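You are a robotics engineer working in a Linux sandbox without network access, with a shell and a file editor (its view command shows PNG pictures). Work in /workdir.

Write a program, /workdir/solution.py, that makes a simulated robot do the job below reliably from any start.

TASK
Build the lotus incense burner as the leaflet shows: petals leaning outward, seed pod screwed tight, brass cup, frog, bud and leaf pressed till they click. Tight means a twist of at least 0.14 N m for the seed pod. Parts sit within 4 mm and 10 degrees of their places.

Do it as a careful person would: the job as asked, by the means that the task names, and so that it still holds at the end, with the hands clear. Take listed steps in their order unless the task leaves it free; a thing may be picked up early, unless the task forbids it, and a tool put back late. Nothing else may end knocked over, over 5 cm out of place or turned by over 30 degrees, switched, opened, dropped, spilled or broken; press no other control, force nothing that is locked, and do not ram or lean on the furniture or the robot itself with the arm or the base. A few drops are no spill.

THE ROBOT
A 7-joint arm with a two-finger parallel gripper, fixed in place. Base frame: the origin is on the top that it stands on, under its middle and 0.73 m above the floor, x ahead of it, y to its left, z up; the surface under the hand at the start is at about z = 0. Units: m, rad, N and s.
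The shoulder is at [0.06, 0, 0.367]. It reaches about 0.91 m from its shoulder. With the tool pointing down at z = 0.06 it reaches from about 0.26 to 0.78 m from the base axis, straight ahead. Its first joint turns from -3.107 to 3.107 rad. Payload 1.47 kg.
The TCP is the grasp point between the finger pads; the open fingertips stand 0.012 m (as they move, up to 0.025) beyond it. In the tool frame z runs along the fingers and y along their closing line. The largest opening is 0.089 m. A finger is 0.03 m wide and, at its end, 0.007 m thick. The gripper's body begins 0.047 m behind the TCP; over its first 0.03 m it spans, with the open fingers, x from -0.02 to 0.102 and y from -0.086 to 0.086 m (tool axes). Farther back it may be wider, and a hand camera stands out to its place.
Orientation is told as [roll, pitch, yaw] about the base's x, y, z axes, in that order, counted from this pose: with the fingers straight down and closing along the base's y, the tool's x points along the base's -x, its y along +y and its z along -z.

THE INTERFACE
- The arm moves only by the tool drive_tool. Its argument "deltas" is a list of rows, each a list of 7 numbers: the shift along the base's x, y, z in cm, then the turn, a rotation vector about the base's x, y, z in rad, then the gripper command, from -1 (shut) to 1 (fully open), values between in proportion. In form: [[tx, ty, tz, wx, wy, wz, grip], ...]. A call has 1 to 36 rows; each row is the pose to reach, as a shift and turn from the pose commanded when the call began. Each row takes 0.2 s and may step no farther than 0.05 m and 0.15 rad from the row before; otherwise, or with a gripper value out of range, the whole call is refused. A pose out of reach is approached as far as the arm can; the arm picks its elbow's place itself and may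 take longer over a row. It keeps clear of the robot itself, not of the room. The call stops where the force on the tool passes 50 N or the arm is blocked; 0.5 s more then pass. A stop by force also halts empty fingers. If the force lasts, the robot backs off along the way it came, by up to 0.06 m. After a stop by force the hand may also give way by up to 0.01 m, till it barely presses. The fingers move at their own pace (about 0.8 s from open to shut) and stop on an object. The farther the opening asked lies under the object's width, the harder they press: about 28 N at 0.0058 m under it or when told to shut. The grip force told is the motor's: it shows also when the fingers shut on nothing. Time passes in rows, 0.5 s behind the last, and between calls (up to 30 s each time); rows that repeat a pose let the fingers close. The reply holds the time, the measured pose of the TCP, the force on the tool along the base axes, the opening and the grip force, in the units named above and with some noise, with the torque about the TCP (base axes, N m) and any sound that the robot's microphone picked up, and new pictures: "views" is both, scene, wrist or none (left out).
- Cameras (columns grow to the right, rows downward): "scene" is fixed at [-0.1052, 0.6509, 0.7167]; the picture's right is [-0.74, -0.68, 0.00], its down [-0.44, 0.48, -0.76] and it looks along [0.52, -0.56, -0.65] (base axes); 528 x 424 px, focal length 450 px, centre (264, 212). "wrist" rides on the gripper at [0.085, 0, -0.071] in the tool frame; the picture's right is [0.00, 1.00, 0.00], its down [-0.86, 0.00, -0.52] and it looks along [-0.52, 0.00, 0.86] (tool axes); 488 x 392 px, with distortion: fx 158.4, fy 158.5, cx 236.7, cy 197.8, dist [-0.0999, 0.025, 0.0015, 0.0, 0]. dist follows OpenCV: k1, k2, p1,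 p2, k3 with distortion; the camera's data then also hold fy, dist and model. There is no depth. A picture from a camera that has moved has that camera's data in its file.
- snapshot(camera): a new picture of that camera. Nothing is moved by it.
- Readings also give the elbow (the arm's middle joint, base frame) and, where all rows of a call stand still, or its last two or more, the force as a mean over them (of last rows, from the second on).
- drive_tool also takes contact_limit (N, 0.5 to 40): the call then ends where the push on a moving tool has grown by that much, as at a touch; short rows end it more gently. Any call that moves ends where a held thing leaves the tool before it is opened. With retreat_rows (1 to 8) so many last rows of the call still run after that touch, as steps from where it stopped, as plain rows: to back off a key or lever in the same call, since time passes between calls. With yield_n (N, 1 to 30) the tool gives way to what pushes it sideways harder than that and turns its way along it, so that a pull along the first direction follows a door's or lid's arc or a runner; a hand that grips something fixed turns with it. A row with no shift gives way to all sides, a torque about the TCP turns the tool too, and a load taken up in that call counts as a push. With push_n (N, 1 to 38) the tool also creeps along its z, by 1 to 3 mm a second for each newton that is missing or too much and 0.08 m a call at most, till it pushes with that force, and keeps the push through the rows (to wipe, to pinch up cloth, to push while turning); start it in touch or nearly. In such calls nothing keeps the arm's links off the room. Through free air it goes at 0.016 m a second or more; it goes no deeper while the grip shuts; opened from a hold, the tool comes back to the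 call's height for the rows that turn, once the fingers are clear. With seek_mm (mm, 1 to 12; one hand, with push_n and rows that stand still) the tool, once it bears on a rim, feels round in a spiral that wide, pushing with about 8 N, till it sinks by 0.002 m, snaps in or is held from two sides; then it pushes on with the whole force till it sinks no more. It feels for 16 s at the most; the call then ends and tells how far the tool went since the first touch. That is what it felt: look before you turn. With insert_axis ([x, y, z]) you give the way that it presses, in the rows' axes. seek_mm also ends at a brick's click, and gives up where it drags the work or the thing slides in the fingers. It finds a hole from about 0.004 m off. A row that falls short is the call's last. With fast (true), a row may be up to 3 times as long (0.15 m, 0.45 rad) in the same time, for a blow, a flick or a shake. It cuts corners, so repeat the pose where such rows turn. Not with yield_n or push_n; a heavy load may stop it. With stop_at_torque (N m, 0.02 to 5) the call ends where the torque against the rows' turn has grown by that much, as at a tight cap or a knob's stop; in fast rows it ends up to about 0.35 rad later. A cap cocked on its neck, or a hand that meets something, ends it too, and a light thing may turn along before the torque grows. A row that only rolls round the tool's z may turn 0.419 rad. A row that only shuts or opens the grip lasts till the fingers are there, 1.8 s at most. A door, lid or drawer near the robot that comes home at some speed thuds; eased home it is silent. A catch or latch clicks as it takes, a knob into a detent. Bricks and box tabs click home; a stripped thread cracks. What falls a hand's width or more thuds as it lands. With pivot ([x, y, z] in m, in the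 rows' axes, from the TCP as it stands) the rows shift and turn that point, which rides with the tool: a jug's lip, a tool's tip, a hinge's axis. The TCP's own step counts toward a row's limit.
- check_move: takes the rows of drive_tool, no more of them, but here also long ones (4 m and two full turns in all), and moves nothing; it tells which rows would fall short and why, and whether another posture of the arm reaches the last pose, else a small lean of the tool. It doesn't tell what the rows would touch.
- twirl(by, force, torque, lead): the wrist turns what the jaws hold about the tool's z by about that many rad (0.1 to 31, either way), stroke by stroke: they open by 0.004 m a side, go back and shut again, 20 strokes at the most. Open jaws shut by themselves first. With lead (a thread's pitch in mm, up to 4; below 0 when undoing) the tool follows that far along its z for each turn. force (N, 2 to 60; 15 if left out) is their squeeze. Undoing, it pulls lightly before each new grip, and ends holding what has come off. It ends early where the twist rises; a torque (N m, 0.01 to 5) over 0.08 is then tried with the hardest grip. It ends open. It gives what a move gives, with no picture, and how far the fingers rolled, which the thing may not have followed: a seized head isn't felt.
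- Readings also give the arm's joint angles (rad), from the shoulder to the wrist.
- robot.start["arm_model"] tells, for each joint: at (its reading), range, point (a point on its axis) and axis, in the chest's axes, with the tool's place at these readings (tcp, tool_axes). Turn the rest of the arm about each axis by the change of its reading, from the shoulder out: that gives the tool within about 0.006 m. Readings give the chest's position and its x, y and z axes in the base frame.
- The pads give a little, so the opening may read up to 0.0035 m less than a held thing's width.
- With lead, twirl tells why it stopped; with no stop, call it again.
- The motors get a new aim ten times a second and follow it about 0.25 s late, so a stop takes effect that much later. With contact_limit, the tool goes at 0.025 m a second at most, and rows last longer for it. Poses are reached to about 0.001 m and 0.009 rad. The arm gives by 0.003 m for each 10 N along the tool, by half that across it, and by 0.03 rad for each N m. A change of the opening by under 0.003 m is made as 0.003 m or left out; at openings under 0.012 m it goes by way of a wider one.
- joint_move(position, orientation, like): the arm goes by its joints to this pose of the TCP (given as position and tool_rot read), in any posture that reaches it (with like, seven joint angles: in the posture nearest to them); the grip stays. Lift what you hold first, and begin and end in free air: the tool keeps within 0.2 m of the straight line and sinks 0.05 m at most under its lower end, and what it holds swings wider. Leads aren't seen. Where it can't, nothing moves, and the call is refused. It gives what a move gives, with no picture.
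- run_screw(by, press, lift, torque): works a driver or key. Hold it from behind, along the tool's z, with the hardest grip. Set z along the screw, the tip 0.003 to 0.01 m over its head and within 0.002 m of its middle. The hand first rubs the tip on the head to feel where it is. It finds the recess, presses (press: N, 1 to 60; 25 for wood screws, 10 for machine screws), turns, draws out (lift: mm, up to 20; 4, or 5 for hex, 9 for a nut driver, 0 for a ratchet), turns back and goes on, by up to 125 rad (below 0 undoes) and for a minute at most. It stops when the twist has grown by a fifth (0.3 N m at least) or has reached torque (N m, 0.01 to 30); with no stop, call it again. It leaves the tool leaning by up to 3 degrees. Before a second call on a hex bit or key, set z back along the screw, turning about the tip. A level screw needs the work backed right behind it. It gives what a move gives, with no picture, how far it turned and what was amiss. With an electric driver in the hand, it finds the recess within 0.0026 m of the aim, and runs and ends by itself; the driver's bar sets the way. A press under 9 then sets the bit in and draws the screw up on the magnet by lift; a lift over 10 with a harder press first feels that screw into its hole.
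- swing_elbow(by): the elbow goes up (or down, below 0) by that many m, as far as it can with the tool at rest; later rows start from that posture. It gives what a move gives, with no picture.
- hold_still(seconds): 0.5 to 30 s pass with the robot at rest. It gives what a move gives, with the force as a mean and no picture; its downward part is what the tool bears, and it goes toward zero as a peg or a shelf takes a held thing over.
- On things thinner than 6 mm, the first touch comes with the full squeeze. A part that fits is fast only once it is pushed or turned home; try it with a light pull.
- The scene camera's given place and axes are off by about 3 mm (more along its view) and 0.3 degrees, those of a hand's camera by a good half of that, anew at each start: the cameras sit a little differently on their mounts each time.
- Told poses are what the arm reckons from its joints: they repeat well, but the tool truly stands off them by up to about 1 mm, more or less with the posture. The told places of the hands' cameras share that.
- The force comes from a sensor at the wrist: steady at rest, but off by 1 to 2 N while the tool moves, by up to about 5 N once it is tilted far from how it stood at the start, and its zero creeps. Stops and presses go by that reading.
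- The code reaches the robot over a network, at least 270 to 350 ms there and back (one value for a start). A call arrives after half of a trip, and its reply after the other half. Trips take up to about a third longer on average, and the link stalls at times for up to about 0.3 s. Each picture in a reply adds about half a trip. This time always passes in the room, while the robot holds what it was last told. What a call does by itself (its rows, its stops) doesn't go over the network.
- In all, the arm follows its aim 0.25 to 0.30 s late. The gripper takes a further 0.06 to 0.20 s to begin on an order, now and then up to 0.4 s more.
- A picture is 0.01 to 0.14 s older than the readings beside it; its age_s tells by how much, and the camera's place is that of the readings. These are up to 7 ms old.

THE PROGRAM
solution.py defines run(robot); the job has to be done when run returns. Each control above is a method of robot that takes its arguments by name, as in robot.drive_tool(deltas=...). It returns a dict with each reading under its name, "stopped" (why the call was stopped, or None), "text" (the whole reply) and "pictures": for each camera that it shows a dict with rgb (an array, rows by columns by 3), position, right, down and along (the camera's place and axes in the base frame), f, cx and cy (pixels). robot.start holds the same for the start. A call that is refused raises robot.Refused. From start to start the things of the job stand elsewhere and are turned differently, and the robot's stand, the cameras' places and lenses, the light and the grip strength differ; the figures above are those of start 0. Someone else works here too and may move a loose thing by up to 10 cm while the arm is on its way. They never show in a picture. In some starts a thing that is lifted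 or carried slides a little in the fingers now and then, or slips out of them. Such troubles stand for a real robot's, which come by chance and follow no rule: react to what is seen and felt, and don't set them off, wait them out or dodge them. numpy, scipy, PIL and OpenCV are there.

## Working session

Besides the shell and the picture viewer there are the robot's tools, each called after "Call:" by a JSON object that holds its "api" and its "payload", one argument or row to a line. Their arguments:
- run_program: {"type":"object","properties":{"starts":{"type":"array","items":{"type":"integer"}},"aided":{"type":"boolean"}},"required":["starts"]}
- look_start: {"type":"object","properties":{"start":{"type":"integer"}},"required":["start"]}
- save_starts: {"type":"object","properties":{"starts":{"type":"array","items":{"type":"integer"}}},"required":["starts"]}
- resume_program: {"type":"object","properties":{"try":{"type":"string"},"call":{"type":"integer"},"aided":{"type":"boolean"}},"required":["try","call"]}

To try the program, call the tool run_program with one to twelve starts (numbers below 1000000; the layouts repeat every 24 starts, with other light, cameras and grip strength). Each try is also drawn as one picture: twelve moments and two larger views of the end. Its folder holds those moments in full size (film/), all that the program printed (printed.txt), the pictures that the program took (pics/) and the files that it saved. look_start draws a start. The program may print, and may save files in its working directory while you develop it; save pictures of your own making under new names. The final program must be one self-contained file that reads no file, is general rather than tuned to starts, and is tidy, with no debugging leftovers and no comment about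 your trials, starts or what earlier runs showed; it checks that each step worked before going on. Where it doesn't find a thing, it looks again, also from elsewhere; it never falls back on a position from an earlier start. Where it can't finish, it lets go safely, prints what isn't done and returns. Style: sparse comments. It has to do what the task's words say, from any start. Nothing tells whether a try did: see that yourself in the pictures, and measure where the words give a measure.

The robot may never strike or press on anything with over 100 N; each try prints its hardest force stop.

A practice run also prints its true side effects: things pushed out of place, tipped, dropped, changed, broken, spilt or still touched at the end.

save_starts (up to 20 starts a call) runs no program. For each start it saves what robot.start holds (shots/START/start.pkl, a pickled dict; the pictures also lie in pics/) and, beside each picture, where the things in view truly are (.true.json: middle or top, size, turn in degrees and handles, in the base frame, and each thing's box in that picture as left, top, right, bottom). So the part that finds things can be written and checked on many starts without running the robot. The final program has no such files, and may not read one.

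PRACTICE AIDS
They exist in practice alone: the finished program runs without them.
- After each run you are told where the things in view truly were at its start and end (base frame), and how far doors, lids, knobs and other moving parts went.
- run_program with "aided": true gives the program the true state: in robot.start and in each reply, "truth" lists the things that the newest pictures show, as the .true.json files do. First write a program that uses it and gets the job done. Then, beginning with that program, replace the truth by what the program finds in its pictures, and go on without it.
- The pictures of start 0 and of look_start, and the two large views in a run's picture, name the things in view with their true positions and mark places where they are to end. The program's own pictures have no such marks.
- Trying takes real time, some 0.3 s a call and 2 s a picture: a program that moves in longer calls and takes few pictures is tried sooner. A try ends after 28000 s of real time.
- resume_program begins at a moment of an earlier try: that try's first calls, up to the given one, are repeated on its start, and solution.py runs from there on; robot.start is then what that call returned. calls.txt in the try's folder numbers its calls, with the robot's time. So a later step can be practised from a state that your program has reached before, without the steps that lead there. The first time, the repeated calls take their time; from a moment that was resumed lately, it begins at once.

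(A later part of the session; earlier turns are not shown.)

```bash
cd /workdir && cat src/30_view.py src/40_chain.py
```

```text
# ---------------------------------------------------------------- seeing

class Lens:
    """What all pictures share: the camera's true seat, the colour of the light and the leaflet's board."""

    def __init__(self):
        self.correction = np.eye(4)
        self.light = np.ones(3)
        self.board = None


class View:
    def __init__(self, picture, lens, opening):
        self.lens, self.opening = lens, opening
        self.rgb = picture['rgb']
        self.told = frame(np.stack([picture[k] for k in ('right', 'down', 'along')], 1), picture['position'])
        self.focal = np.array([picture['f'], picture.get('fy', picture['f'])])
        self.centre = np.array([picture['cx'], picture['cy']])
        self.dist = np.array(picture.get('dist', np.zeros(5)), float)
        self.nudge = np.eye(4)
        self.cache = {}

    @property
    def T(self):
        return self.told @ self.lens.correction @ self.nudge

    def kept(self, name, make):
        if name not in self.cache:
            self.cache[name] = make()
        return self.cache[name]

    def project(self, local):
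        k1, k2, p1, p2, _ = self.dist.tolist()
        depth = np.maximum(local[..., 2], 1e-3)
        x, y = np.clip(local[..., 0] / depth, -3, 3), np.clip(local[..., 1] / depth, -3, 3)
        r2 = x * x + y * y
        gain = 1 + r2 * (k1 + k2 * r2) + 2 * (p1 * y + p2 * x)
        return np.stack([x * gain + p2 * r2, y * gain + p1 * r2], -1) * self.focal + self.centre

    def pixels(self, points):
        return self.project(put(inv(self.T), points))

    def rays(self, pixels):
        matrix = np.array([[self.focal[0], 0, self.centre[0]], [0, self.focal[1], self.centre[1]], [0, 0, 1]])
        flat = cv2.undistortPoints(np.array(pixels, float).reshape(-1, 1, 2), matrix, self.dist)[:, 0]
        return unit(np.c_[flat, np.ones(len(flat))]) @ self.T[:3, :3].T

    def inside(self, pixels, margin=0):
        return ((pixels >= margin) & (pixels <= np.array(self.rgb.shape[1::-1]) - 1 - margin)).all(-1)

    def read(self, image, pixels):
        """The image's values at the nearest pixels, or at its border."""
        index = np.round(pixels).astype('i4')
        return image[np.clip(index[..., 1], 0, image.shape[0] - 1), np.clip(index[..., 0], 0, image.shape[1] - 1)]

    def hand_mask(self):
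        """Where the picture shows the hand, or ends."""
        def make():
            mask = np.zeros(self.rgb.shape[:2], 'u1')
            to_camera = inv(CAMERA @ self.lens.correction)
            blocks = hand_blocks(self.opening, self.opening)[:5]
            for (x0, x1, y0, y1, z), back in zip(blocks, np.r_[blocks[1:4, 4] - 2 * MM, -0.075, -0.09]):
                for side in (1, -1):
                    corners = lattice((x0, x1), np.linspace(y0, y1, 4) * side, np.linspace(back, z, 4))
                    corners = self.project(put(to_camera, corners))
                    cv2.fillConvexPoly(mask, cv2.convexHull(np.round(corners).astype('i4')), 1)
            mask[:3], mask[:, 0], mask[:, -1], mask[int(0.79 * len(mask)):] = 1, 1, 1, 1
            return cv2.dilate(mask, np.ones((3, 3), 'u1')) > 0
        return self.kept('hand', make)

    def shows(self, points, pixels):
        """Whether the points are hidden neither by the hand nor by the leaflet."""
        free = ~self.read(self.hand_mask(), pixels)
        if self.lens.board is not None:
            eye, local = put(inv(self.lens.board), self.T[:3, 3]), put(inv(self.lens.board), points)
            hit = eye + (local - eye) * (eye[0] / (eye[0] - local[..., :1] + 1e-9))
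            free = free & ~((local[..., 0] * eye[0] < 0) & (np.abs(hit[..., 1]) < 0.215) & (hit[..., 2] < 0.305))
        return free

    def tones(self):
        """Per pixel two log colour ratios and the log brightness, all against the table top's."""
        def make():
            logs = np.log(cv2.GaussianBlur(self.rgb.astype('f4'), (0, 0), 0.6) / self.lens.light.astype('f4') + 0.08)
            red, blue, level = logs[..., 0] - logs[..., 1], logs[..., 2] - logs[..., 1], logs.mean(-1)
            plain = (np.hypot(red, blue) < 0.08) & (np.abs(level) < 0.7) & ~self.hand_mask()
            small = (slice(None, None, 4),) * 2
            weight, around = plain[small].astype('f4'), 0.08
            for _ in range(3):
                total = cv2.GaussianBlur(weight, (0, 0), 7) + 0.02
                around = (cv2.GaussianBlur(weight * level[small], (0, 0), 7) + 0.02 * np.mean(around)) / total
                weight = plain[small] / (1 + ((level[small] - around) / 0.12) ** 4)
            return np.dstack([red, blue, level - cv2.resize(around, level.shape[::-1])])
        return self.kept('tones', make)

    def paint(self, paint, blur=0.0):
        """How much each pixel looks like that paint, from 0 to 1."""
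        def make():
            if blur:
                return cv2.GaussianBlur(self.paint(paint), (0, 0), blur)
            red, blue, level = np.moveaxis(self.tones(), -1, 0)
            hue, slack, low, high, dim, bright = PAINTS[paint]
            strength = np.hypot(red, blue)
            off = np.abs((np.arctan2(blue, red) - hue * DEG + np.pi) % (2 * np.pi) - np.pi)
            misfit = np.square(np.maximum(off - slack * DEG, 0) * strength / (0.015 + 0.06 * strength)) * (slack < 90)
            misfit += np.square((strength - np.clip(strength, low, high)) / (0.02 + 0.18 * low))
            misfit += np.square((level - np.clip(level, dim, bright)) / 0.09)
            return np.exp(-0.5 * misfit).astype('f4')
        return self.kept((paint, blur), make)

    def edges(self, at, normal, reach):
        """Offset along each normal of the nearest clear edge, and how clear it is."""
        steps = np.arange(-reach - 2, reach + 2.01, 0.5)
        line, side = at[:, None] + steps[:, None] * normal[:, None], normal[:, None, ::-1] * (0.7, -0.7)
        image = self.kept('image', lambda: self.rgb.astype('f4') * np.float32(110 / self.lens.light))
        profile = sum(cv2.remap(image, (line + s * side).astype('f4'), None, cv2.INTER_CUBIC,
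                                borderMode=cv2.BORDER_REPLICATE) for s in (-1, 0, 1)) / 3
        slope, steps = profile[:, 2:] - profile[:, :-2], steps[2:-2]
        grey = slope.mean(-1, keepdims=True)
        strength = np.sqrt(grey[..., 0] ** 2 + 3 * ((slope - grey) ** 2).sum(-1))
        left, peak, right = strength[:, :-2], strength[:, 1:-1], strength[:, 2:]
        merit = (peak >= right) & (peak > left) & (np.abs(steps) <= reach)
        merit = merit * np.sqrt(peak) * np.minimum(peak / 8, 1) * np.exp(-0.6 * (steps / reach) ** 2)
        best = merit.argmax(1)
        left, peak, right = (a[np.arange(len(at)), best] for a in (left, peak, right))
        offset = steps[best] + 0.25 * (left - right) / np.minimum(left - 2 * peak + right, -1e-6)
        found = merit.max(1) > 0
        return offset * found, np.clip((peak - 2) / 12, 0, 1) * found


def twist(x):
    return pose(x[3:], x[:3])


def spread(T, slide, lift, tip, spin):
    """Covariance of a pose, in its own axes, from deviations along and about the level and upright axes."""
    axes = np.kron(np.eye(2), T[:3, :3])
    return axes.T @ np.diag(np.square([slide, slide, lift, tip, tip, spin])) @ axes


def fit(shape, T, prior, views, reaches, covers=(), ground=None, slack=0.25 * MM, calibrate=False):
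    """Fits a shape's edges to the views, past the covers (shape, pose) and above the ground.

    Returns the pose, its covariance and the share of the outline that lies on edges.
    """
    if not views:
        return T, prior, 0.0
    size = 12 + 6 * len(views)
    lens, start, seat = views[0].lens, T, views[0].lens.correction
    stiffness = np.diag(1 / np.square(np.r_[np.ones(6), np.repeat((2 * MM, 0.004) if calibrate else (1e-7, 1e-7), 3),
                                            np.tile(np.repeat((slack, 2.5 * slack), 3), len(views))]))
    stiffness[:6, :6] = inv(prior)
    x, support = np.zeros(size), 0.0
    masks = [cover_masks(view, covers, put(T, shape.centre), shape.size) for view in views]
    for reach in reaches:
        rows, misses, weights, lengths = [], [], [], []
        for k, (view, mask) in enumerate(zip(views, masks)):
            points, normal, length = shape.outline(view, T)
            world = put(T, points)
            at, depth = view.pixels(world), norm(world - view.T[:3, 3], axis=1)
            seen = view.shows(world, at) & (view.read(mask, at) > depth)
            if ground:
                seen &= ~sunk(world, ground)
            if seen.sum() < 4:
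                continue
            points, normal, length, world, at = (a[seen] for a in (points, normal, length, world, at))
            miss, clear = view.edges(at, normal, reach)
            pull = np.stack([((view.pixels(world + d) - at) * normal).sum(1) for d in np.eye(3) * 1e-5], 1) * 1e5
            row = np.zeros((len(at), size))
            own, held = pull @ T[:3, :3], pull @ view.T[:3, :3]
            row[:, :6] = np.hstack([own, np.cross(points, own)])
            row[:, 6:12] = -np.hstack([held, np.cross(put(inv(view.T), world), held)])
            row[:, 12 + 6 * k:18 + 6 * k] = row[:, 6:12]
            rows.append(row), misses.append(miss), weights.append(length * clear), lengths.append(length)
        if not rows:
            support, hessian = 0.0, stiffness
            break
        J, miss, weight, step = np.vstack(rows), np.concatenate(misses), np.concatenate(weights), np.zeros(size)
        for scale in np.maximum(reach * np.array([0.8, 0.4, 0.25, 0.25]), 0.35):
            trust = weight / (1 + ((miss - J @ step) / scale) ** 2) ** 1.5 / 0.45 ** 2
            hessian = J.T @ (trust[:, None] * J) + stiffness
            step = np.linalg.solve(hessian, J.T @ (trust * miss) - stiffness @ x)
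        x += step
        support = (weight * np.exp(-((miss - J @ step) / 0.7) ** 2)).sum() / np.concatenate(lengths).sum()
        T, lens.correction = start @ twist(x[:6]), seat @ twist(x[6:12]) if calibrate else seat
        for view, nudge in zip(views, x[12:].reshape(-1, 6)):
            view.nudge = twist(nudge)
    for view in views:
        view.nudge = np.eye(4)
    return T, inv(hessian)[:6, :6], support


def sunk(points, ground):
    height = ground(points)
    return (height > 0) & (points[..., 2] < height + 1 * MM)


def cover_masks(view, covers, centre, size):
    """Per pixel the distance from which on something is hidden by the covers."""
    depth, eye = np.full(view.rgb.shape[:2], 9.0, 'f4'), view.T[:3, 3]
    for shape, T in covers:
        middle = put(T, shape.centre)
        if norm(np.cross(middle - eye, unit(centre - eye))) < shape.size + size:
            mask = cv2.dilate(shape.draw(view, T, np.zeros(depth.shape, 'u1')), np.ones((5, 5), 'u1')) > 0
            depth[mask] = np.minimum(depth[mask], norm(middle - eye) - 0.3 * shape.size)
    return depth


def likeness(shape, poses, views, blur, ground=None):
    """For each pose the seen area that has the shape's paints less that which has not, and the seen area."""
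    points, normals, area, paints = shape.spots[:, :3], shape.spots[:, 3:6], shape.spots[:, 6], shape.spots[:, 7]
    area = area / area.sum()
    if ground:
        area = area * ~sunk(put(poses, points), ground)
    score, total = np.zeros(len(poses)), np.full(len(poses), 1e-6)
    for view in views:
        T = (inv(view.T) @ poses).astype('f4')
        local = put(T, points)
        facing = -(normals @ np.swapaxes(T[:, :3, :3], 1, 2) * unit(local)).sum(-1)
        at = view.project(local)
        weight = area * np.maximum(facing, 0) * ~view.read(view.hand_mask(), at) / len(views)
        for paint in set(shape.paints):
            i = paints == paint
            score += (weight[:, i] * (1.5 * view.read(view.paint(paint, blur), at[:, i]) - 0.5)).sum(1)
        total += weight.sum(1)
    return score, total


def drawn(view, things):
    mask = np.zeros(view.rgb.shape[:2], 'u1')
    for shape, T in things:
        if put(inv(view.T) @ T, shape.centre)[2] > 0.04:
            shape.draw(view, T, mask)
    return mask


def halo(shape, T, view, covers):
    """How much of the shape's main paint lies just outside its outline."""
    points, normal, length = shape.outline(view, T)
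    at = view.pixels(put(T, points)) + 2.5 * normal
    length = length * (view.read(cover_masks(view, covers, put(T, shape.centre), shape.size), at) > 8)
    outside = view.read(drawn(view, [(shape, T)]), at) == 0
    return (length * outside * view.read(view.paint(shape.paints[0]), at)).sum() / (length.sum() + 1e-9)


def climb(merit, poses, pivot, steps, random, keep=24):
    """Improves the best of the poses by random steps (shift, turn) about their pivot; the best come first."""
    values = merit(poses, 0)
    for stage, (slide, turn) in enumerate(steps):
        order = np.argsort(-values)[:max(keep, 3 * keep >> stage)]
        poses, count = poses[order], len(order)
        moves = pose(random.normal(size=(count, 14, 3)) * turn, random.normal(size=(count, 14, 3)) * slide)
        moves[:, 0] = np.eye(4)
        centres = pose(at=put(poses, [pivot]))
        tries = centres @ moves @ inv(centres) @ poses[:, None]
        values = merit(tries.reshape(-1, 4, 4), stage / len(steps)).reshape(count, -1)
        poses, values = tries[np.arange(count), values.argmax(1)], values.max(1)
    return poses[np.argsort(-values)]


def nearest_views(views, point, count):
    """The nearest views that show the point, from different sides."""
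    views = [v for v in views if v.shows(point, v.pixels(point)) and v.inside(v.pixels(point), 12)]
    chosen = []
    for view in sorted(views, key=lambda v: norm(v.T[:3, 3] - point)):
        if all(unit(view.T[:3, 3] - point) @ unit(v.T[:3, 3] - point) < 0.985 for v in chosen):
            chosen.append(view)
    return chosen[:count]


def votes(views, paint, points, size, known=()):
    """How well the views agree on a patch of that paint and about that size at the points, known things aside."""
    score, total = np.zeros(len(points)), np.zeros(len(points))
    for view in views:
        at, far = view.pixels(points), norm(points - view.T[:3, 3], axis=1)
        taken = drawn(view, [(shape, T) for shape, T in known if paint in shape.paints])
        image = view.paint(paint) * (1 - cv2.dilate(taken, np.ones((3, 3), 'u1')))
        blur = max(0.25 * size * view.focal[0] / (view.T[2, 3] + 0.05), 0.6)
        patch = cv2.GaussianBlur(image, (0, 0), blur) - cv2.GaussianBlur(image, (0, 0), 4 * blur)
        weight = view.shows(points, at) * np.minimum(0.4 / far, 1.2) ** 3
        score += weight * view.read(patch, at)
        total += weight
    return score / (total + 0.6)


def table_colour(views):
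    """The colour of the top, as the commonest dull colour in the views."""
    colours = np.vstack([view.rgb[4:220:3, ::3].reshape(-1, 3) for view in views]) + 1.0
    ratios = np.log(colours[:, ::2] / colours[:, 1:2])
    mode = np.median(ratios, 0)
    for _ in range(8):
        near = norm(ratios - mode, axis=1) < 0.06
        mode = np.median(ratios[near], 0)
    return np.median(colours[near, 1]) * np.exp([mode[0], 0, mode[1]])


# ---------------------------------------------------------------- the arm

class Chain:
    """Kinematics of the arm, for many postures at once."""

    def __init__(self, start):
        model, chest = start['arm_model'], np.array(start['chest position'])
        self.rest = np.array(model['at'])
        self.low, self.high = np.array(model['range']).T
        self.points = np.array(model['point']) + chest
        self.axes = unit(np.array(model['axis'], float))
        self.tool = frame(np.array(model['tool_axes']).T, np.array(model['tcp']) + chest)
        self.foot = self.points[0] * (1, 1, 0)
        self.cross = np.cross(np.eye(3), self.axes[:, None])

    def forward(self, q):
        """Tool poses, joint points and joint axes."""
        R, t = np.tile(np.eye(3), (len(q), 1, 1)), np.zeros((len(q), 3))
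        points, axes = [], []
        for point, axis, K, angle in zip(self.points, self.axes, self.cross, (q - self.rest).T):
            points.append(R @ point + t)
            axes.append(R @ axis)
            R = R @ (np.eye(3) + np.sin(angle)[:, None, None] * K + (1 - np.cos(angle))[:, None, None] * (K @ K))
            t = points[-1] - R @ point
        T = np.tile(np.eye(4), (len(q), 1, 1))
        T[:, :3, :3], T[:, :3, 3] = R, t
        return T @ self.tool, np.stack(points, 1), np.stack(axes, 1)

    def solve(self, T, q, rounds=30):
        """Postures near q that reach T, and whether they do."""
        q, todo = np.array(q, float), np.arange(len(T))
        low, high = self.low + 0.12, self.high - 0.12
        for _ in range(rounds):
            now, points, axes = self.forward(q[todo])
            error = np.hstack([T[todo, :3, 3] - now[:, :3, 3], 0.25 * rotvec(T[todo] @ inv(now))])
            busy = np.abs(error).max(1) > 0.5 * MM
            todo, error, now, points, axes = todo[busy], error[busy], now[busy], points[busy], axes[busy]
            if not len(todo):
                break
            J = np.concatenate([np.cross(axes, now[:, None, :3, 3] - points), 0.25 * axes], -1)
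            for _ in range(2):
                normal = np.swapaxes(J, 1, 2) @ J + 2e-4 * np.eye(6)
                step = (J @ np.linalg.solve(normal, error[..., None]))[..., 0]
                J[((q[todo] <= low) & (step < 0)) | ((q[todo] >= high) & (step > 0))] = 0
            step *= np.minimum(1, 0.5 / (np.abs(step).max(1, keepdims=True) + 1e-9))
            q[todo] = np.clip(q[todo] + step, low, high)
        done = np.ones(len(T), bool)
        done[todo] = False
        return q, done

    def seeds(self, T, swing, flip):
        """Rough postures for T with the elbow swung aside and the wrist flipped or not."""
        wrist = T[:, :3, 3] - 0.247 * T[:, :3, 2] - self.points[0]
        wrist -= unit(wrist * (1, 1, 0)) * (-0.06 if flip else 0.06)
        span = np.clip(norm(wrist, axis=1), 0.15, 0.63)
        bend = np.arccos(np.clip((span ** 2 - 0.298 ** 2 - 0.351 ** 2) / (2 * 0.298 * 0.351), -1, 1))
        lift = np.arctan2(0.351 * np.sin(bend), 0.298 + 0.351 * np.cos(bend))
        q = np.zeros((len(T), 7))
        q[:, 0] = heading(wrist) - 0.8 * swing
        q[:, 1] = np.arctan2(norm(wrist[:, :2], axis=1), wrist[:, 2]) - lift - 0.18
        q[:, 2] = swing
        q[:, 3] = bend + 0.4
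        _, _, axes = self.forward(q)
        along, hinge, z = axes[:, 4], axes[:, 5], T[:, :3, 2]
        wanted = unit(np.cross(along, z)) * (-1 if flip else 1)
        q[:, 4] = np.arctan2((np.cross(hinge, wanted) * along).sum(1), (hinge * wanted).sum(1))
        q[:, 5] = np.arccos(np.clip((along * z).sum(1), -1, 1)) * (-1 if flip else 1)
        q[:, 6] = rotvec(inv(self.forward(q)[0]) @ T)[:, 2]
        return np.clip(q, self.low + 0.12, self.high - 0.12)

    def balls(self, q):
        """Centres of the balls, of radii BALLS, that cover the links."""
        T, points, axes = self.forward(q)
        shoulder, elbow, wrist = points[:, 1], points[:, 3], points[:, 4]
        centres = [shoulder + s * (elbow - shoulder) for s in (0.5, 0.75, 1)]
        centres += [wrist - s * axes[:, 4] for s in (0.3, 0.22, 0.15, 0.08)]
        centres += [wrist + s * axes[:, 5] for s in (-0.03, 0.03)]
        centres += [T[:, :3, 3] - s * T[:, :3, 2] for s in (0.27, 0.22, 0.17, 0.12)]
        return np.stack(centres, 1)


BALLS = np.array([65, 70, 80, 60, 52, 52, 52, 52, 52, 48, 48, 48, 48]) * MM
```

```bash
cd /workdir && cat src/50_hand.py src/65_clutter.py
```

```text
WIDEST = 0.089
CAMERA = frame(np.array([(0, 1, 0), (-0.8555, 0, -0.5178), (-0.5178, 0, 0.8555)]).T, (0.085, 0, -0.071))


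def fingertip(opening):
    return np.sqrt((55 * MM) ** 2 - (opening / 2 - 9 * MM) ** 2) - 29.7 * MM


def hand_blocks(inner, outer):
    """The hand as blocks (x from, x to, |y| from, |y| to, z to) that reach back along the tool without end."""
    a, b, tip = inner / 2 / MM, outer / 2 / MM, fingertip(inner) / MM
    return MM * np.array([(-15, 15, a, b + 7, tip), (-15, 15, a, b + 12, tip - 18), (-17, 17, a, b + 24, tip - 37),
                          (-19, 19, a, b + 40, tip - 51), (-23, 23, -1, 56, -45), (-40, 40, -1, 52, -75),
                          (20, 84, -1, 23, -66), (80, 117, -1, 23, -57), (-58, 0, -1, 25, -88)])


def block_corners(blocks):
    return np.vstack([lattice(b[:2], (-b[3], b[3]), (b[4], -0.1)) for b in blocks])


class HandField:
    """Distances to the hand with its fingers anywhere between two openings, on a grid of 1 mm in the tool's frame."""
    LOW, HIGH, FAR = np.array([-80, 0, -170]), np.array([145, 115, 52]), 20 * MM

    def __init__(self, inner, outer):
        blocks = hand_blocks(inner, outer)
        self.corners = block_corners(blocks)
        x, y, z = (np.arange(a, b + 1, dtype='f4') * np.float32(MM) for a, b in zip(self.LOW, self.HIGH))
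        best = np.full((len(x), len(y), len(z)), self.FAR ** 2, 'f4')
        for x0, x1, y0, y1, z1 in blocks.astype('f4'):
            dx, dy, dz = ((v - np.clip(v, a, b)) ** 2 for v, a, b in ((x, x0, x1), (y, y0, y1), (z, -0.15, z1)))
            np.minimum(best, dx[:, None, None] + dy[:, None] + dz, out=best)
        self.grid = np.sqrt(best).astype('f2')

    def room(self, points, offsets):
        """The least distance of the points (tool's frame) from the hand, moved by each of the offsets."""
        points = np.round(np.c_[points[:, 0], np.abs(points[:, 1]), points[:, 2]] / MM).astype('i4') - self.LOW
        top = self.HIGH - self.LOW
        points = points[((points >= 0) & (points <= top)).all(1)]
        points = points[self.grid[tuple(points.T)] < 0.99 * self.FAR]
        moved = np.clip(points - np.round(offsets / MM).astype('i4')[:, None], 0, top)
        return self.grid[moved[..., 0], moved[..., 1], moved[..., 2]].min(1, initial=self.FAR)


def own_body(foot):
    """Points on the robot's mounting plate and column, and on the post beside them."""
    plate = lattice(np.arange(-140, 141, 10), np.arange(-135, 216, 10), (0, 35, 70, 85, 100)) * MM
    angle, height = lattice(np.arange(0, 6.28, 0.25), np.arange(0.1, 0.9, 0.015)).T
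    column = polar(angle, 0.066, height)[height < 0.44] + foot
    return np.vstack([plate, column]), polar(angle, 0.04, height) + (-0.09, 0.16, 0)


class Space:
    """What stands about, as points above a flat top; snags are tool poses at which something went wrong."""

    def __init__(self, chain, fine=(), rough=(), ground=None, snags=()):
        self.chain, self.ground, self.snags = chain, ground, snags
        body, post = own_body(chain.foot)
        self.fine, self.rough = np.vstack([np.zeros((0, 3)), *fine]), np.vstack([body, post, *rough])
        self.own, self.others = cKDTree(body), cKDTree(np.vstack([thinned(self.fine, 8 * MM), post, *rough]))

    def hand_room(self, T, offsets, field):
        """For poses close together and each offset: the hand's room to things, also when raised, and to the ground."""
        corners = put(T, (field.corners[field.corners[:, 2] > -0.09] + offsets[:, None]).reshape(-1, 3))
        floor = (corners[..., 2] - self.ground(corners)).reshape(len(T), len(offsets), -1).min(-1)
        room, centre = np.zeros(floor.shape), T[:, :3, 3].mean(0)
        far = norm(self.fine - centre, axis=1)
        fine = np.vstack([self.fine[far < 0.05], thinned(self.fine[(far >= 0.05) & (far < 0.2)], 4 * MM)])
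        fine = fine[(fine[:, 2] > self.ground(fine) + 0.5 * MM) | (fine[:, 2] > self.ground(centre[None]) + 2 * MM)]
        coarse = thinned(fine, 4 * MM)
        fine = np.vstack([fine] + [(coarse - h * UP)[coarse[:, 2] > h] for h in (0.01, 0.022, 0.04)])
        rough = self.rough[norm(self.rough - centre, axis=1) < 0.22]
        for i in np.flatnonzero(floor.max(1) > 0):
            near, clutter = (field.room(put(inv(T[i]), points), offsets) for points in (fine, rough))
            room[i] = np.minimum(near, clutter - 4 * MM)
        return room, floor

    def arm_room(self, q):
        balls = self.chain.balls(q)
        room = np.minimum(self.others.query(balls, distance_upper_bound=0.15)[0], balls[..., 2]) - BALLS
        own = self.own.query(balls[:, 4:], distance_upper_bound=0.15)[0] - BALLS[4:]
        return np.minimum(room.min(1), own.min(1))

    def travel_room(self, q, opening, load):
        """Free room around arm, hand and load in postures q, roughly."""
        T = self.chain.forward(q)[0]
        tip, half = fingertip(opening), opening / 2
        points = np.vstack([block_corners(hand_blocks(opening, opening)[[0, 3, 7]]), load,
                            lattice([0], (-half, 0, half), (tip, 0, -0.03)), [(0.06, 0, -0.07)]])
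        points = put(T, points)
        room = np.minimum(self.others.query(points, distance_upper_bound=0.1)[0], points[..., 2] - 0.03)
        room = np.minimum(room, self.own.query(points, distance_upper_bound=0.1)[0])
        return np.minimum(room.min(1), self.arm_room(q) + 0.01)

    def postures(self, T, near):
        """For each pose the best posture and its cost, which is infinite where there is none."""
        best, costs = np.zeros((len(T), 7)), np.full(len(T), np.inf)
        chain = self.chain
        starts = [np.tile(near, (len(T), 1))]
        starts += [chain.seeds(T, swing, flip) for swing, flip in SWINGS]
        for seed in starts:
            q, done = chain.solve(T, seed)
            i = np.flatnonzero(done)
            if not len(i):
                continue
            q, room = q[i], self.arm_room(q[i])
            slack = np.minimum(q - chain.low, chain.high - q).min(1)
            cost = (0.5 * np.abs(q[:, 2]) + 0.35 * np.abs(q[:, 4]) + 0.12 * np.abs(q - near).max(1)
                    + 1.5 * (q[:, 5] < 0) + 3 * np.maximum(0.35 - np.abs(q[:, 5]), 0)
                    + 4 * np.maximum(0.35 - slack, 0) + 3 * np.maximum(1.0 - q[:, 3], 0)
                    + 40 * np.maximum(0.045 - room, 0))
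            better = (room > 0.012) & (cost < costs[i])
            best[i[better]], costs[i[better]] = q[better], cost[better]
        return best, costs

    def approaches(self, T, raised, near):
        """For each pose the posture at its raised pose from which to go there, and the cost of that."""
        q, cost = self.postures(T, near)
        above, done = self.chain.solve(raised, q)
        done &= (np.abs(above - q).max(1) < 0.9) & (self.arm_room(above) > 0.012)
        for snag in self.snags:
            alike = np.exp(-(norm(rotvec(T @ inv(snag)), axis=1) / 0.35) ** 2)
            cost += (0.5 + 2 * alike) * (norm(T[:, :3, 3] - snag[:3, 3], axis=1) < 0.025)
        return above, np.where(done, cost, np.inf)

    def hides(self, point, T):
        """Whether something stands between the point and the camera at each tool pose."""
        rays = unit(put(T, [CAMERA[:3, 3]]) - point) * np.arange(0.014, 0.08, 0.005)[:, None]
        return self.others.query(point + rays, distance_upper_bound=0.01)[0].min(1) < 5 * MM


SWINGS = ((0, False), (0.6, False), (-0.6, False), (1.2, False), (-1.2, False), (0.7, True), (-0.7, True))


class Hand:
    """The robot's calls, with the commanded pose kept track of."""

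    def __init__(self, robot):
        self.robot, self.chain = robot, Chain(robot.start)
        self.opening, self.load, self.clicks = WIDEST, np.zeros((0, 3)), 0
        self.random = np.random.default_rng(0)
        self.note(robot.start)
        self.aim = self.at

    def note(self, reply):
        self.reply = reply
        self.at = frame(Rotation.from_euler('xyz', reply['tool_rot']).as_matrix() @ TOOL_DOWN, reply['position'])
        self.q, self.width = np.array(reply['joint angles']), reply['grip_width']
        self.force = np.array(reply['contact_force'])
        heard = [line for line in reply.get('text', '').split('\n') if line.startswith('heard')]
        self.clicks += any('snap' in line or 'click' in line for line in heard)
        return reply

    def rows(self, path):
        grip = np.clip(2 * self.opening / WIDEST - 1, -1, 1)
        return [[*(100 * (T[:3, 3] - self.aim[:3, 3])).tolist(), *rotvec(T @ inv(self.aim)).tolist(), float(grip)]
                for T in path]

    def call(self, control, **arguments):
        try:
            return self.note(control(**arguments))
        except self.robot.Refused as refusal:
            raise Setback(f'the robot refuses ({refusal})')

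    def drive(self, path, **options):
        reply = self.call(self.robot.drive_tool, deltas=self.rows(path), **options)
        self.aim = self.at if reply['stopped'] or 'short' in reply['text'] else path[-1]
        return reply

    def line(self, goal, speed):
        far, turn = gap(self.aim, goal)
        count = int(np.clip(np.ceil(max(far / (0.2 * speed), turn / 0.1)), 1, 34))
        return list(between(self.aim, goal, np.arange(1, count + 1) / count))

    def move(self, goal, speed=0.1, **options):
        return self.drive(self.line(goal, speed) + [goal], **options)

    def can_move(self, *goals):
        return 'every row is in reach' in self.robot.check_move(deltas=self.rows(goals))['text']

    def grip(self, opening):
        self.opening = opening
        self.drive([self.aim] * 4)

    def jump(self, T, q):
        angles = Rotation.from_matrix(T[:3, :3] @ TOOL_DOWN).as_euler('xyz')
        self.call(self.robot.joint_move, position=T[:3, 3].tolist(), orientation=angles.tolist(), like=q.tolist())
        self.aim = T
        if self.reply['stopped'] or gap(self.at, T)[0] > 8 * MM:
            self.aim = self.at
            raise Setback('the arm was stopped on its way')

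    def route(self, goal, space):
        """Postures that lead to the goal through free air."""
        ends = space.travel_room(np.array([self.q, goal]), self.opening, self.load)

        def is_free(route, room):
            q = np.vstack([np.linspace(a, b, int(np.abs(b - a).max() / 0.05) + 3) for a, b in zip(route, route[1:])])
            away = np.stack([np.abs(q - end).max(1) for end in (self.q, goal)], 1)
            needed = np.minimum((ends - 4 * MM + 0.06 * away).min(1), room)
            return (space.travel_room(q, self.opening, self.load) >= needed).all()

        def raised(q, by, inward=2):
            T = self.chain.forward(q[None])[0]
            out = T[0, :3, 3] * LEVEL - self.chain.foot
            return self.chain.solve(shift(by * UP + inward * by * (0.4 * unit(out) - out)) @ T, q[None])[0][0]

        def ways(detours):
            middle, low, high = (self.q + goal) / 2, self.chain.low + 0.3, self.chain.high - 0.3
            yield []
            for h in (0.06, 0.15):
                yield [raised(middle, h)]
            for inward, h in lattice((0, 2), (0.08, 0.16, 0.26)):
                yield [raised(self.q, h, inward), raised(goal, h, inward)]
            for _ in range(detours):
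                via = np.clip(middle + self.random.normal(0, 0.4, 7), low, high)
                yield [raised(self.q, 0.12, 0), raised(via, 0.2), raised(goal, 0.12, 0)]

        for room, detours in ((0.04, 0), (0.025, 30), (0.014, 60)):
            for way in ways(detours):
                if is_free([self.q, *way, goal], room):
                    return [self.q, *way, goal]
        raise Setback('no free way for the arm')

    def legs(self, a, b):
        """Splits a joint move till the tool keeps near its straight line."""
        path = self.chain.forward(np.linspace(a, b, 9))[0][:, :3, 3]
        bow = norm(path - np.linspace(path[0], path[-1], 9), axis=1).max()
        if bow < 0.14 and path[:, 2].min() > min(path[0, 2], path[-1, 2]) - 0.03:
            return [b]
        return self.legs(a, (a + b) / 2) + self.legs((a + b) / 2, b)

    def travel(self, T, q, space):
        route = self.route(q, space)
        stops = [stop for a, b in zip(route, route[1:]) for stop in self.legs(a, b)]
        for stop in stops[:-1]:
            self.jump(self.chain.forward(stop[None])[0][0], stop)
        self.jump(T, q)

    def face(self, target, eyes, space, limit=0.02):
        """Takes the camera to the handiest of the given places, with the target in its free view."""
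        rays = unit(np.asarray(target) - np.atleast_2d(eyes))
        turns = unit(np.cross(UP, rays + (1e-6, 0, 0))) * np.arccos(rays[:, 2:])
        sights = pose(turns, np.atleast_2d(eyes))[:, None, None] @ yawed(np.arange(0, 360, 30) * DEG)[:, None]
        T = (sights @ pose(np.outer((-8 * DEG, -22 * DEG), (1, 0, 0))) @ inv(CAMERA)).reshape(-1, 4, 4)
        T = T[T[:, 2, 2] < -0.5]
        q, cost = space.postures(T, self.q)
        cost += 0.25 * np.abs(q - self.q).max(1) + 1.5 * (1 + T[:, 2, 2])
        cost[space.travel_room(q, self.opening, self.load) < limit] = np.inf
        for i in np.argsort(cost)[:4]:
            if np.isfinite(cost[i]):
                try:
                    self.travel(T[i], q[i], space)
                    return True
                except Setback:
                    continue
        return False


class Clutter:
    """Room that no picture has shown to be empty, as a grid of cells over the top."""
    STEP = 8 * MM

    def __init__(self, world):
        self.world = world
        side, heights = np.arange(-0.72, 0.72, self.STEP), np.arange(0.006, 0.165, self.STEP)
        self.cells = (lattice(side, side, heights) + world.dish.T[:3, 3] * LEVEL).astype('f4')
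        self.shape = len(side), len(side), len(heights)
        self.unknown = np.flatnonzero(world.in_reach(self.cells))
        self.points = np.zeros((0, 3))

    def clear_pixels(self, view):
        world = self.world
        clear = view.paint(TOP, 0.7) > 0.45
        for fixture in [world.dish, *world.racks]:
            clear |= (drawn(view, [(fixture.shape, fixture.T)]) > 0) & (view.paint(fixture.shape.paints[0], 0.7) > 0.3)
        known = world.covers() + [(HUB, world.dish.T), (LEAFLET, world.leaflet), (PLATE, np.eye(4))]
        clear |= cv2.dilate(drawn(view, known), np.ones((5, 5), 'u1')) > 0
        clear = cv2.morphologyEx(clear.astype('u1'), cv2.MORPH_OPEN, np.ones((3, 3), 'u1'))
        return cv2.morphologyEx(clear, cv2.MORPH_CLOSE, np.ones((7, 7), 'u1')) > 0

    def carve(self, views):
        for view in views:
            cells = self.cells[self.unknown]
            at = view.pixels(cells)
            self.unknown = self.unknown[~(view.read(self.clear_pixels(view), at) & view.shows(cells, at))]
        solid = np.zeros(self.shape, bool)
        solid.flat[self.unknown] = True
        labels = ndimage.label(solid, np.ones((3, 3, 3)))[0]
        standing = np.intersect1d(labels[..., :4], np.flatnonzero(np.bincount(labels.ravel()) > 5))
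        solid &= np.isin(labels, standing)
        self.points = self.cells[(solid & ~ndimage.binary_erosion(solid)).ravel()].astype(float)

    def space(self, but=None):
        """Everything that stands about but that part."""
        world = self.world
        board = put(world.lens.board, lattice([-0.002], np.arange(-0.21, 0.211, 0.007), np.arange(0, 0.302, 0.007)))
        base = put(world.leaflet, lattice(np.arange(0, 0.19, 0.01), (-0.2, 0.2), [0.01]))
        wall = put(world.wall, lattice([0], np.arange(-0.9, 0.9, 0.02), np.arange(0, 0.9, 0.02)))
        things = world.covers(but) + [(fixture.shape, fixture.T) for fixture in [world.dish, *world.racks]]
        return Space(world.chain, [put(T, shape.points) for shape, T in things], [self.points, board, base, wall],
                     world.ground, world.snags)
```

```bash
cd /workdir && cat src/60_world.py
```

```text
# ---------------------------------------------------------------- what stands where

class Fixture:
    """The dish or a rack; edges is the shape by which it is located."""

    def __init__(self, shape, edges, T):
        self.shape, self.edges, self.T = shape, edges, T


class Site:
    """A part's seat in a fixture. The hand sinks it by depth from the opening to T; from there it falls home."""

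    def __init__(self, fixture, seat, depth, fall=0.0):
        self.fixture, self.seat, self.depth, self.fall = fixture, seat, depth, fall

    @property
    def home(self):
        return self.fixture.T @ self.seat if self.fixture else self.seat

    @property
    def T(self):
        return shift(self.fall * UP) @ self.home


class Part:
    def __init__(self, kind, T, merit, support):
        self.kind, self.T, self.merit, self.support = kind, T, merit, support
        self.site, self.troubles = None, 0

    @property
    def heart(self):
        return put(self.T, self.kind.heart)


class World:
    def __init__(self, chain, lens):
        self.chain, self.lens = chain, lens
        self.random = np.random.default_rng(1)
        self.racks, self.parts, self.snags = [], [], []
        self.dish = self.leaflet = self.wall = None

    def peaks(self, views, paint, size, heights, centre, span, step, known=()):
        """Places where a patch of that paint may be, the likeliest first."""
        side = np.arange(-span, span + step / 2, step)
        points = lattice(side, side, heights) + centre * LEVEL
        score, free = np.zeros(len(points)), self.in_reach(points)
        score[free] = votes(views, paint, points[free], size, known)
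        score = score.reshape(len(side), len(side), -1)
        best = score.max(-1)
        top = (best == ndimage.maximum_filter(best, max(int(0.6 * size / step), 3))) & (best > 0.04)
        places = points.reshape(score.shape + (3,))[(*np.nonzero(top), score.argmax(-1)[top])]
        return places[np.argsort(-best[top])]

    def ground(self, points):
        height = np.zeros(points.shape[:-1])
        for rack in self.racks:
            local = np.abs(put(inv(rack.T), points))
            height[(local[..., 0] < 0.105) & (local[..., 1] < 0.11)] = RACK_TOP
        if self.dish is not None:
            local = put(inv(self.dish.T), points)[..., :2] / MM
            for at, radius, z in (((0, 0), 118, 10), ((0, 0), 57, 27), ((0, 0), 35, 41),
                                  (GREEN_SOCKET, 10, 25), (PINK_SOCKET, 10, 25)):
                height[norm(local - at, axis=-1) < radius] = z * MM
        return height

    def find_patch(self, views, paint, place, border):
        """The level pose near the place at which the border has that paint just inside it but not outside."""
        inner, outer = (border + by * unit(border * LEVEL) for by in (-0.012, 0.012))

        def merit(poses, _):
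            return sum(sign * v.read(v.paint(paint, 1.5), v.pixels(put(poses, points))).mean(1)
                       for v in views for sign, points in ((1, inner), (-1, outer)))

        T = shift((place + self.random.normal(0, 0.035, (600, 3))) * LEVEL) @ yawed(np.arange(600.0))
        return climb(merit, T, (0, 0, 0), [(s * MM * LEVEL, s * 0.01 * UP) for s in (12, 8, 5, 3, 2, 1)],
                     self.random, 6)[0]

    def find_dish(self, views, centre, span):
        best = None
        covers = self.covers(seated=False)
        for place in self.peaks(views, GLAZE, 0.2, [0.012], centre, span, 0.015)[:4]:
            near = nearest_views(views, place, 3)
            if not near:
                continue
            T = self.find_patch(near, GLAZE, place, polar(np.arange(0, 6.28, 0.2), 0.119, 0.013))
            turned = T @ yawed(np.arange(0, 360, 1.0) * DEG)
            score = sum(v.read(v.paint(paint, 1.5), v.pixels(put(turned, [(*np.multiply(at, MM), 0.023)])))[:, 0]
                        for v in near for paint, at in ((GREEN, GREEN_SOCKET), (PINK, PINK_SOCKET)))
            T = turned[ndimage.gaussian_filter1d(score, 3, mode='wrap').argmax()]
            T, _, support = fit(HUB, T, spread(T, 4 * MM, 0.3 * MM, 0.002, 0.04), near, (4, 3, 2, 2),
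                                covers + self.seated_at(T), slack=2 * MM)
            if support > 0.35 and score.max() > 0.4 and (best is None or support > best[0]):
                best = support, T

    def calibrate(self, views):
        """Finds the camera's true seat on the hand, together with the dish."""
        centre = self.dish.T[:3, 3]
        views = [v for v in nearest_views(views, centre, 12) if unit(v.T[:3, 3] - centre)[2] > 0.6]
        for slack, reaches in ((2 * MM, (5, 4, 3, 2)), (0.25 * MM, (4, 3, 2, 2, 1.5, 1.5))):
            self.dish.T = fit(HUB, self.dish.T, spread(self.dish.T, 4 * MM, 0.3 * MM, 0.002, 0.03), views, reaches,
                              slack=slack, calibrate=slack < MM)[0]

    def find_racks(self, views):
        found = []
        for place in self.peaks(views, WOOD, 0.2, [RACK_TOP], self.dish.T[:3, 3], 0.45, 0.015)[:3]:
            near = nearest_views(views, place, 4)
            if not near or any(norm(place - rack.T[:3, 3]) < 0.15 for rack in found):
                continue
            rough, options = self.find_patch(near, WOOD, place, PINK_RACK.meshes[0][-2]), []
            for shape, slots in ((PINK_RACK, PINK_SLOTS), (WHITE_RACK, WHITE_SLOTS)):
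                for T in rough @ yawed(np.arange(4) * np.pi / 2):
                    T, _, support = fit(shape, T, spread(T, 0.01, 0.3 * MM, 0.002, 0.1), near, (6, 4, 2))
                    middles = put(T, slots[:, :3, 3])
                    dark = np.mean([np.clip(-v.read(v.tones(), v.pixels(middles))[:, 2], 0, 1) for v in near])
                    options.append((support + 0.3 * dark, support, Fixture(shape, shape, T)))
            _, support, rack = max(options, key=lambda option: option[0])
            if support > 0.35 and np.divide(*likeness(rack.shape, rack.T[None], near, 0))[0] > 0.3:
                found.append(rack)
        return found

    def move_fixture(self, fixture, T):
        fixture.T = T
        for part in self.parts:
            if part.site:
                part.T = part.site.home

    def find_line(self, views, inner, outer, poses, turn):
        """The pose at which the inner points are most clearly brighter than the outer ones."""
        def merit(poses, stage):
            score = 0
            for view in views:
                level = view.kept('level', lambda: np.log(cv2.blur(view.rgb.mean(-1), (3, 3)) + 10))
                a, b = view.pixels(put(poses, inner)), view.pixels(put(poses, outer))
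                step = np.clip(view.read(level, a) - view.read(level, b), -0.3, 0.45)
                plain = view.read(view.paint(TOP), b) + 0.3
                score += (step * plain * ~view.read(view.hand_mask(), a) * ~view.read(view.hand_mask(), b)).mean(1)
            return score
        steps = [(s * MM * LEVEL, s * turn * UP) for s in (12, 10, 8, 6, 4, 3, 2, 1)]
        return climb(merit, poses, (0, 0, 0), steps, self.random, 10)[0]

    def find_leaflet(self, views):
        """The leaflet's board, which faces the dish, and the wall behind it."""
        self.lens.board = None
        count, across, up = 4000, np.linspace(-0.2, 0.2, 15), np.linspace(0.01, 0.13, 5)
        away = heading(self.dish.T[:3, 3] - self.chain.foot) + self.random.uniform(-1.3, 1.3, count)
        places = self.random.uniform((0.13, -0.12, 0), (0.36, 0.12, 0), (count, 3))
        poses = shift(self.dish.T[:3, 3]) @ yawed(away) @ pose(at=places)
        sides = lattice([0], (-1, 1), up)
        board = pitched(28.5 * DEG)
        inner = put(board, np.vstack([lattice([0], across, [0.007]), sides * (1, 0.203, 1)]))
        outer = np.vstack([lattice([-0.012], across, [0]), put(board, sides * (1, 0.222, 1))])
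        T = self.find_line(views, inner, outer, poses, 0.005)
        self.leaflet = fit(LEAFLET, T, spread(T, 0.01, 0.5 * MM, 0.003, 0.04), nearest_views(views, T[:3, 3], 6),
                           (6, 4, 3, 2))[0]
        self.lens.board = self.leaflet @ pitched(28.5 * DEG)
        along = np.r_[-0.5:-0.24:0.03, 0.26:0.5:0.03]
        poses = self.leaflet @ shift(self.random.uniform((0.15, 0, 0), (0.26, 0, 0), (300, 3)))
        poses = poses @ yawed(self.random.uniform(-0.08, 0.08, 300))
        self.wall = self.find_line(views, lattice([0], along, [0.012]), lattice([-0.01], along, [0]), poses, 0.002)

    def seated_at(self, dish):
        return [(p.kind.shape, dish @ p.site.seat) for p in self.parts if self.is_built_in(p)]

    def is_built_in(self, part):
        return part.site is not None and part.site.fixture is self.dish

    def loose(self, kind=None):
        return [part for part in self.parts if kind in (None, part.kind) and not self.is_built_in(part)]

    def covers(self, but=None, seated=True):
        return [(p.kind.shape, p.T) for p in self.parts if p is not but and (seated or not self.is_built_in(p))]

    def search(self, kind, place, views, wide=4 * MM, guess=None, but=None):
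        """The part of that kind about that place that fits the views best, at rest or in any pose."""
        shape, count, random = kind.shape, 500, self.random
        hull = thinned(shape.hull, 6 * MM)
        scale = shape.size * views[0].focal[0] / norm(place - views[0].T[:3, 3])

        def merit(poses, stage):
            lowest = put(poses, hull)[..., 2].min(1)
            blur = round(0.06 * scale + 0.5) if stage < 0.4 else 0.7
            return likeness(shape, poses, views, blur, self.ground)[0] + 8 * np.minimum(lowest + 1.5 * MM, 0)

        def alike(A, B):
            points = [(0, 0, 0), 2 * shape.centre] if kind.round else hull
            return norm(put(A, points) - put(B, points), axis=1).mean() < 0.12 * shape.size

        def best(poses, free, most, handicap):
            steps = [(s * (0.3 * MM + 0.015 * shape.size) * (1 if free else LEVEL), s * 0.04 * (1 if free else UP))
                     for s in (5, 5, 4, 3, 3, 2, 2, 1.5, 1)[::1 if free else 2]]
            tried = []
            for T in climb(merit, poses, kind.heart, steps, random, 24 if free else 6):
                if len(tried) < most and not any(alike(T, other) for other in tried):
                    tried.append(T)
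                    doubt = spread(T, 3 * MM, *((3 * MM, 0.15) if free else (0.4 * MM, 0.025)), 0.15)
                    found.append(self.refine(kind, T, doubt, views, (3, 3, 2, 1.5), but))
                    found[-1].merit -= handicap

        found, turns = [], yawed(random.uniform(0, 2 * np.pi, count))
        places = place + random.normal(0, wide, (count, 3))
        for rank, T in enumerate(kind.rests(self.ground(place[None])[0])):
            if abs(put(T, kind.heart)[2] - place[2]) < 0.02 + 3 * wide:
                best(shift(places[:150] * LEVEL) @ turns[:150] @ T, False, 1 if kind.round else 2, 0.04 * min(rank, kind.spins))
        tilts = pose(random.normal(0, (0.3, 1.0, 0), (count, 3)) + (0, 0.5 * kind.lies.max(), 0))
        best(shift(places) @ turns @ tilts @ shift(-kind.heart), True, 4, 0.1 if kind.spins else 0.02)
        if guess is not None:
            found.append(self.refine(kind, guess, spread(guess, 3 * MM, 1 * MM, 0.05, 0.15), views, (3, 3, 2, 1.5), but))
        return max(found, key=lambda part: part.merit)

    def refine(self, kind, T, doubt, views, reaches, but=None):
        def ground(points):
            height = self.ground(points)
            for other in self.parts:
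                if self.is_built_in(other) and (other.kind, kind) in ((POD, CUP), (CUP, CONE)):
                    top = other.T[2, 3] + other.kind.shape.hull[:, 2].max()
                    height[norm((points - other.T[:3, 3]) * LEVEL, axis=-1) < 0.012] = top
            return height

        shape, covers = kind.shape, self.covers(but)
        T, _, support = fit(shape, T, doubt, views, reaches, covers, ground)
        score, total = likeness(shape, T[None], views, 0, ground)
        merit = support + np.clip(score[0] / total[0], -0.5, 1) - np.mean([halo(shape, T, v, covers) for v in views])
        return Part(kind, T, merit / 2 + 40 * min(put(T, shape.hull)[:, 2].min() + 2 * MM, 0), support)

    def in_reach(self, points):
        free = norm(points - self.chain.foot, axis=-1) < 0.82
        free &= (np.abs(points[..., :2] - (0, 0.04)) > (0.14, 0.175)).any(-1)
        if self.wall is not None:
            x, y, z = put(inv(self.leaflet), points).T
            free &= (put(inv(self.wall), points)[..., 0] < 0) & ~((x > 0.55 * z) & (np.abs(y) < 0.21))
        return free

    def outside(self, points):
        """How far the points lie outside the part of the top on which the things of the job stand."""
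        corners = [put(fixture.T, fixture.shape.hull) for fixture in [self.dish, *self.racks]]
        planes = ConvexHull(np.vstack(corners + [part.heart for part in self.parts])[:, :2]).equations
        return (points[..., :2] @ planes[:, :2].T + planes[:, 2]).max(-1)

    def discover(self, kind, views, wanted, centre=None, span=0.62):
        """Adds parts of that kind that the views show, till there are enough good ones."""
        size = 2 * norm(np.ptp(kind.shape.meshes[0].reshape(-1, 3), axis=0)) / 3
        heights = [0.008, 0.02, 0.034, 0.048] + [0.075, 0.09, 0.105] * (kind in (BUD, LEAF))
        centre, tried, doubtful, good = self.dish.T[:3, 3] if centre is None else centre, [], [], []
        for _ in range(3):
            known, before = self.covers() + [(HUB, self.dish.T)], len(good)
            places = self.peaks(views, kind.shape.paints[0], size, heights, centre, span, max(size / 6, 4 * MM), known)
            for place in places[:wanted + 6]:
                near = nearest_views(views, place, 3)
                if not near or any(norm(place - other) < 0.008 for other in tried):
                    continue
                tried.append(place)
                part = self.search(kind, place, near, 0.12 * size + 2 * MM)
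                if self.is_new(part):
                    (good if part.merit > 0.6 else doubtful).append(part)
                    self.parts += [part] * (part in good)
                if len(good) >= wanted and kind is not CUP:
                    return good
            if len(good) in (before, wanted):
                break
        for part in sorted(doubtful, key=lambda part: -part.merit):
            if len(good) < wanted and part.merit > 0.35 and self.is_new(part):
                good.append(part)
                self.parts.append(part)
        return good

    def is_new(self, part):
        return all(norm(part.heart - other.heart) > 0.014 for other in self.parts)
```

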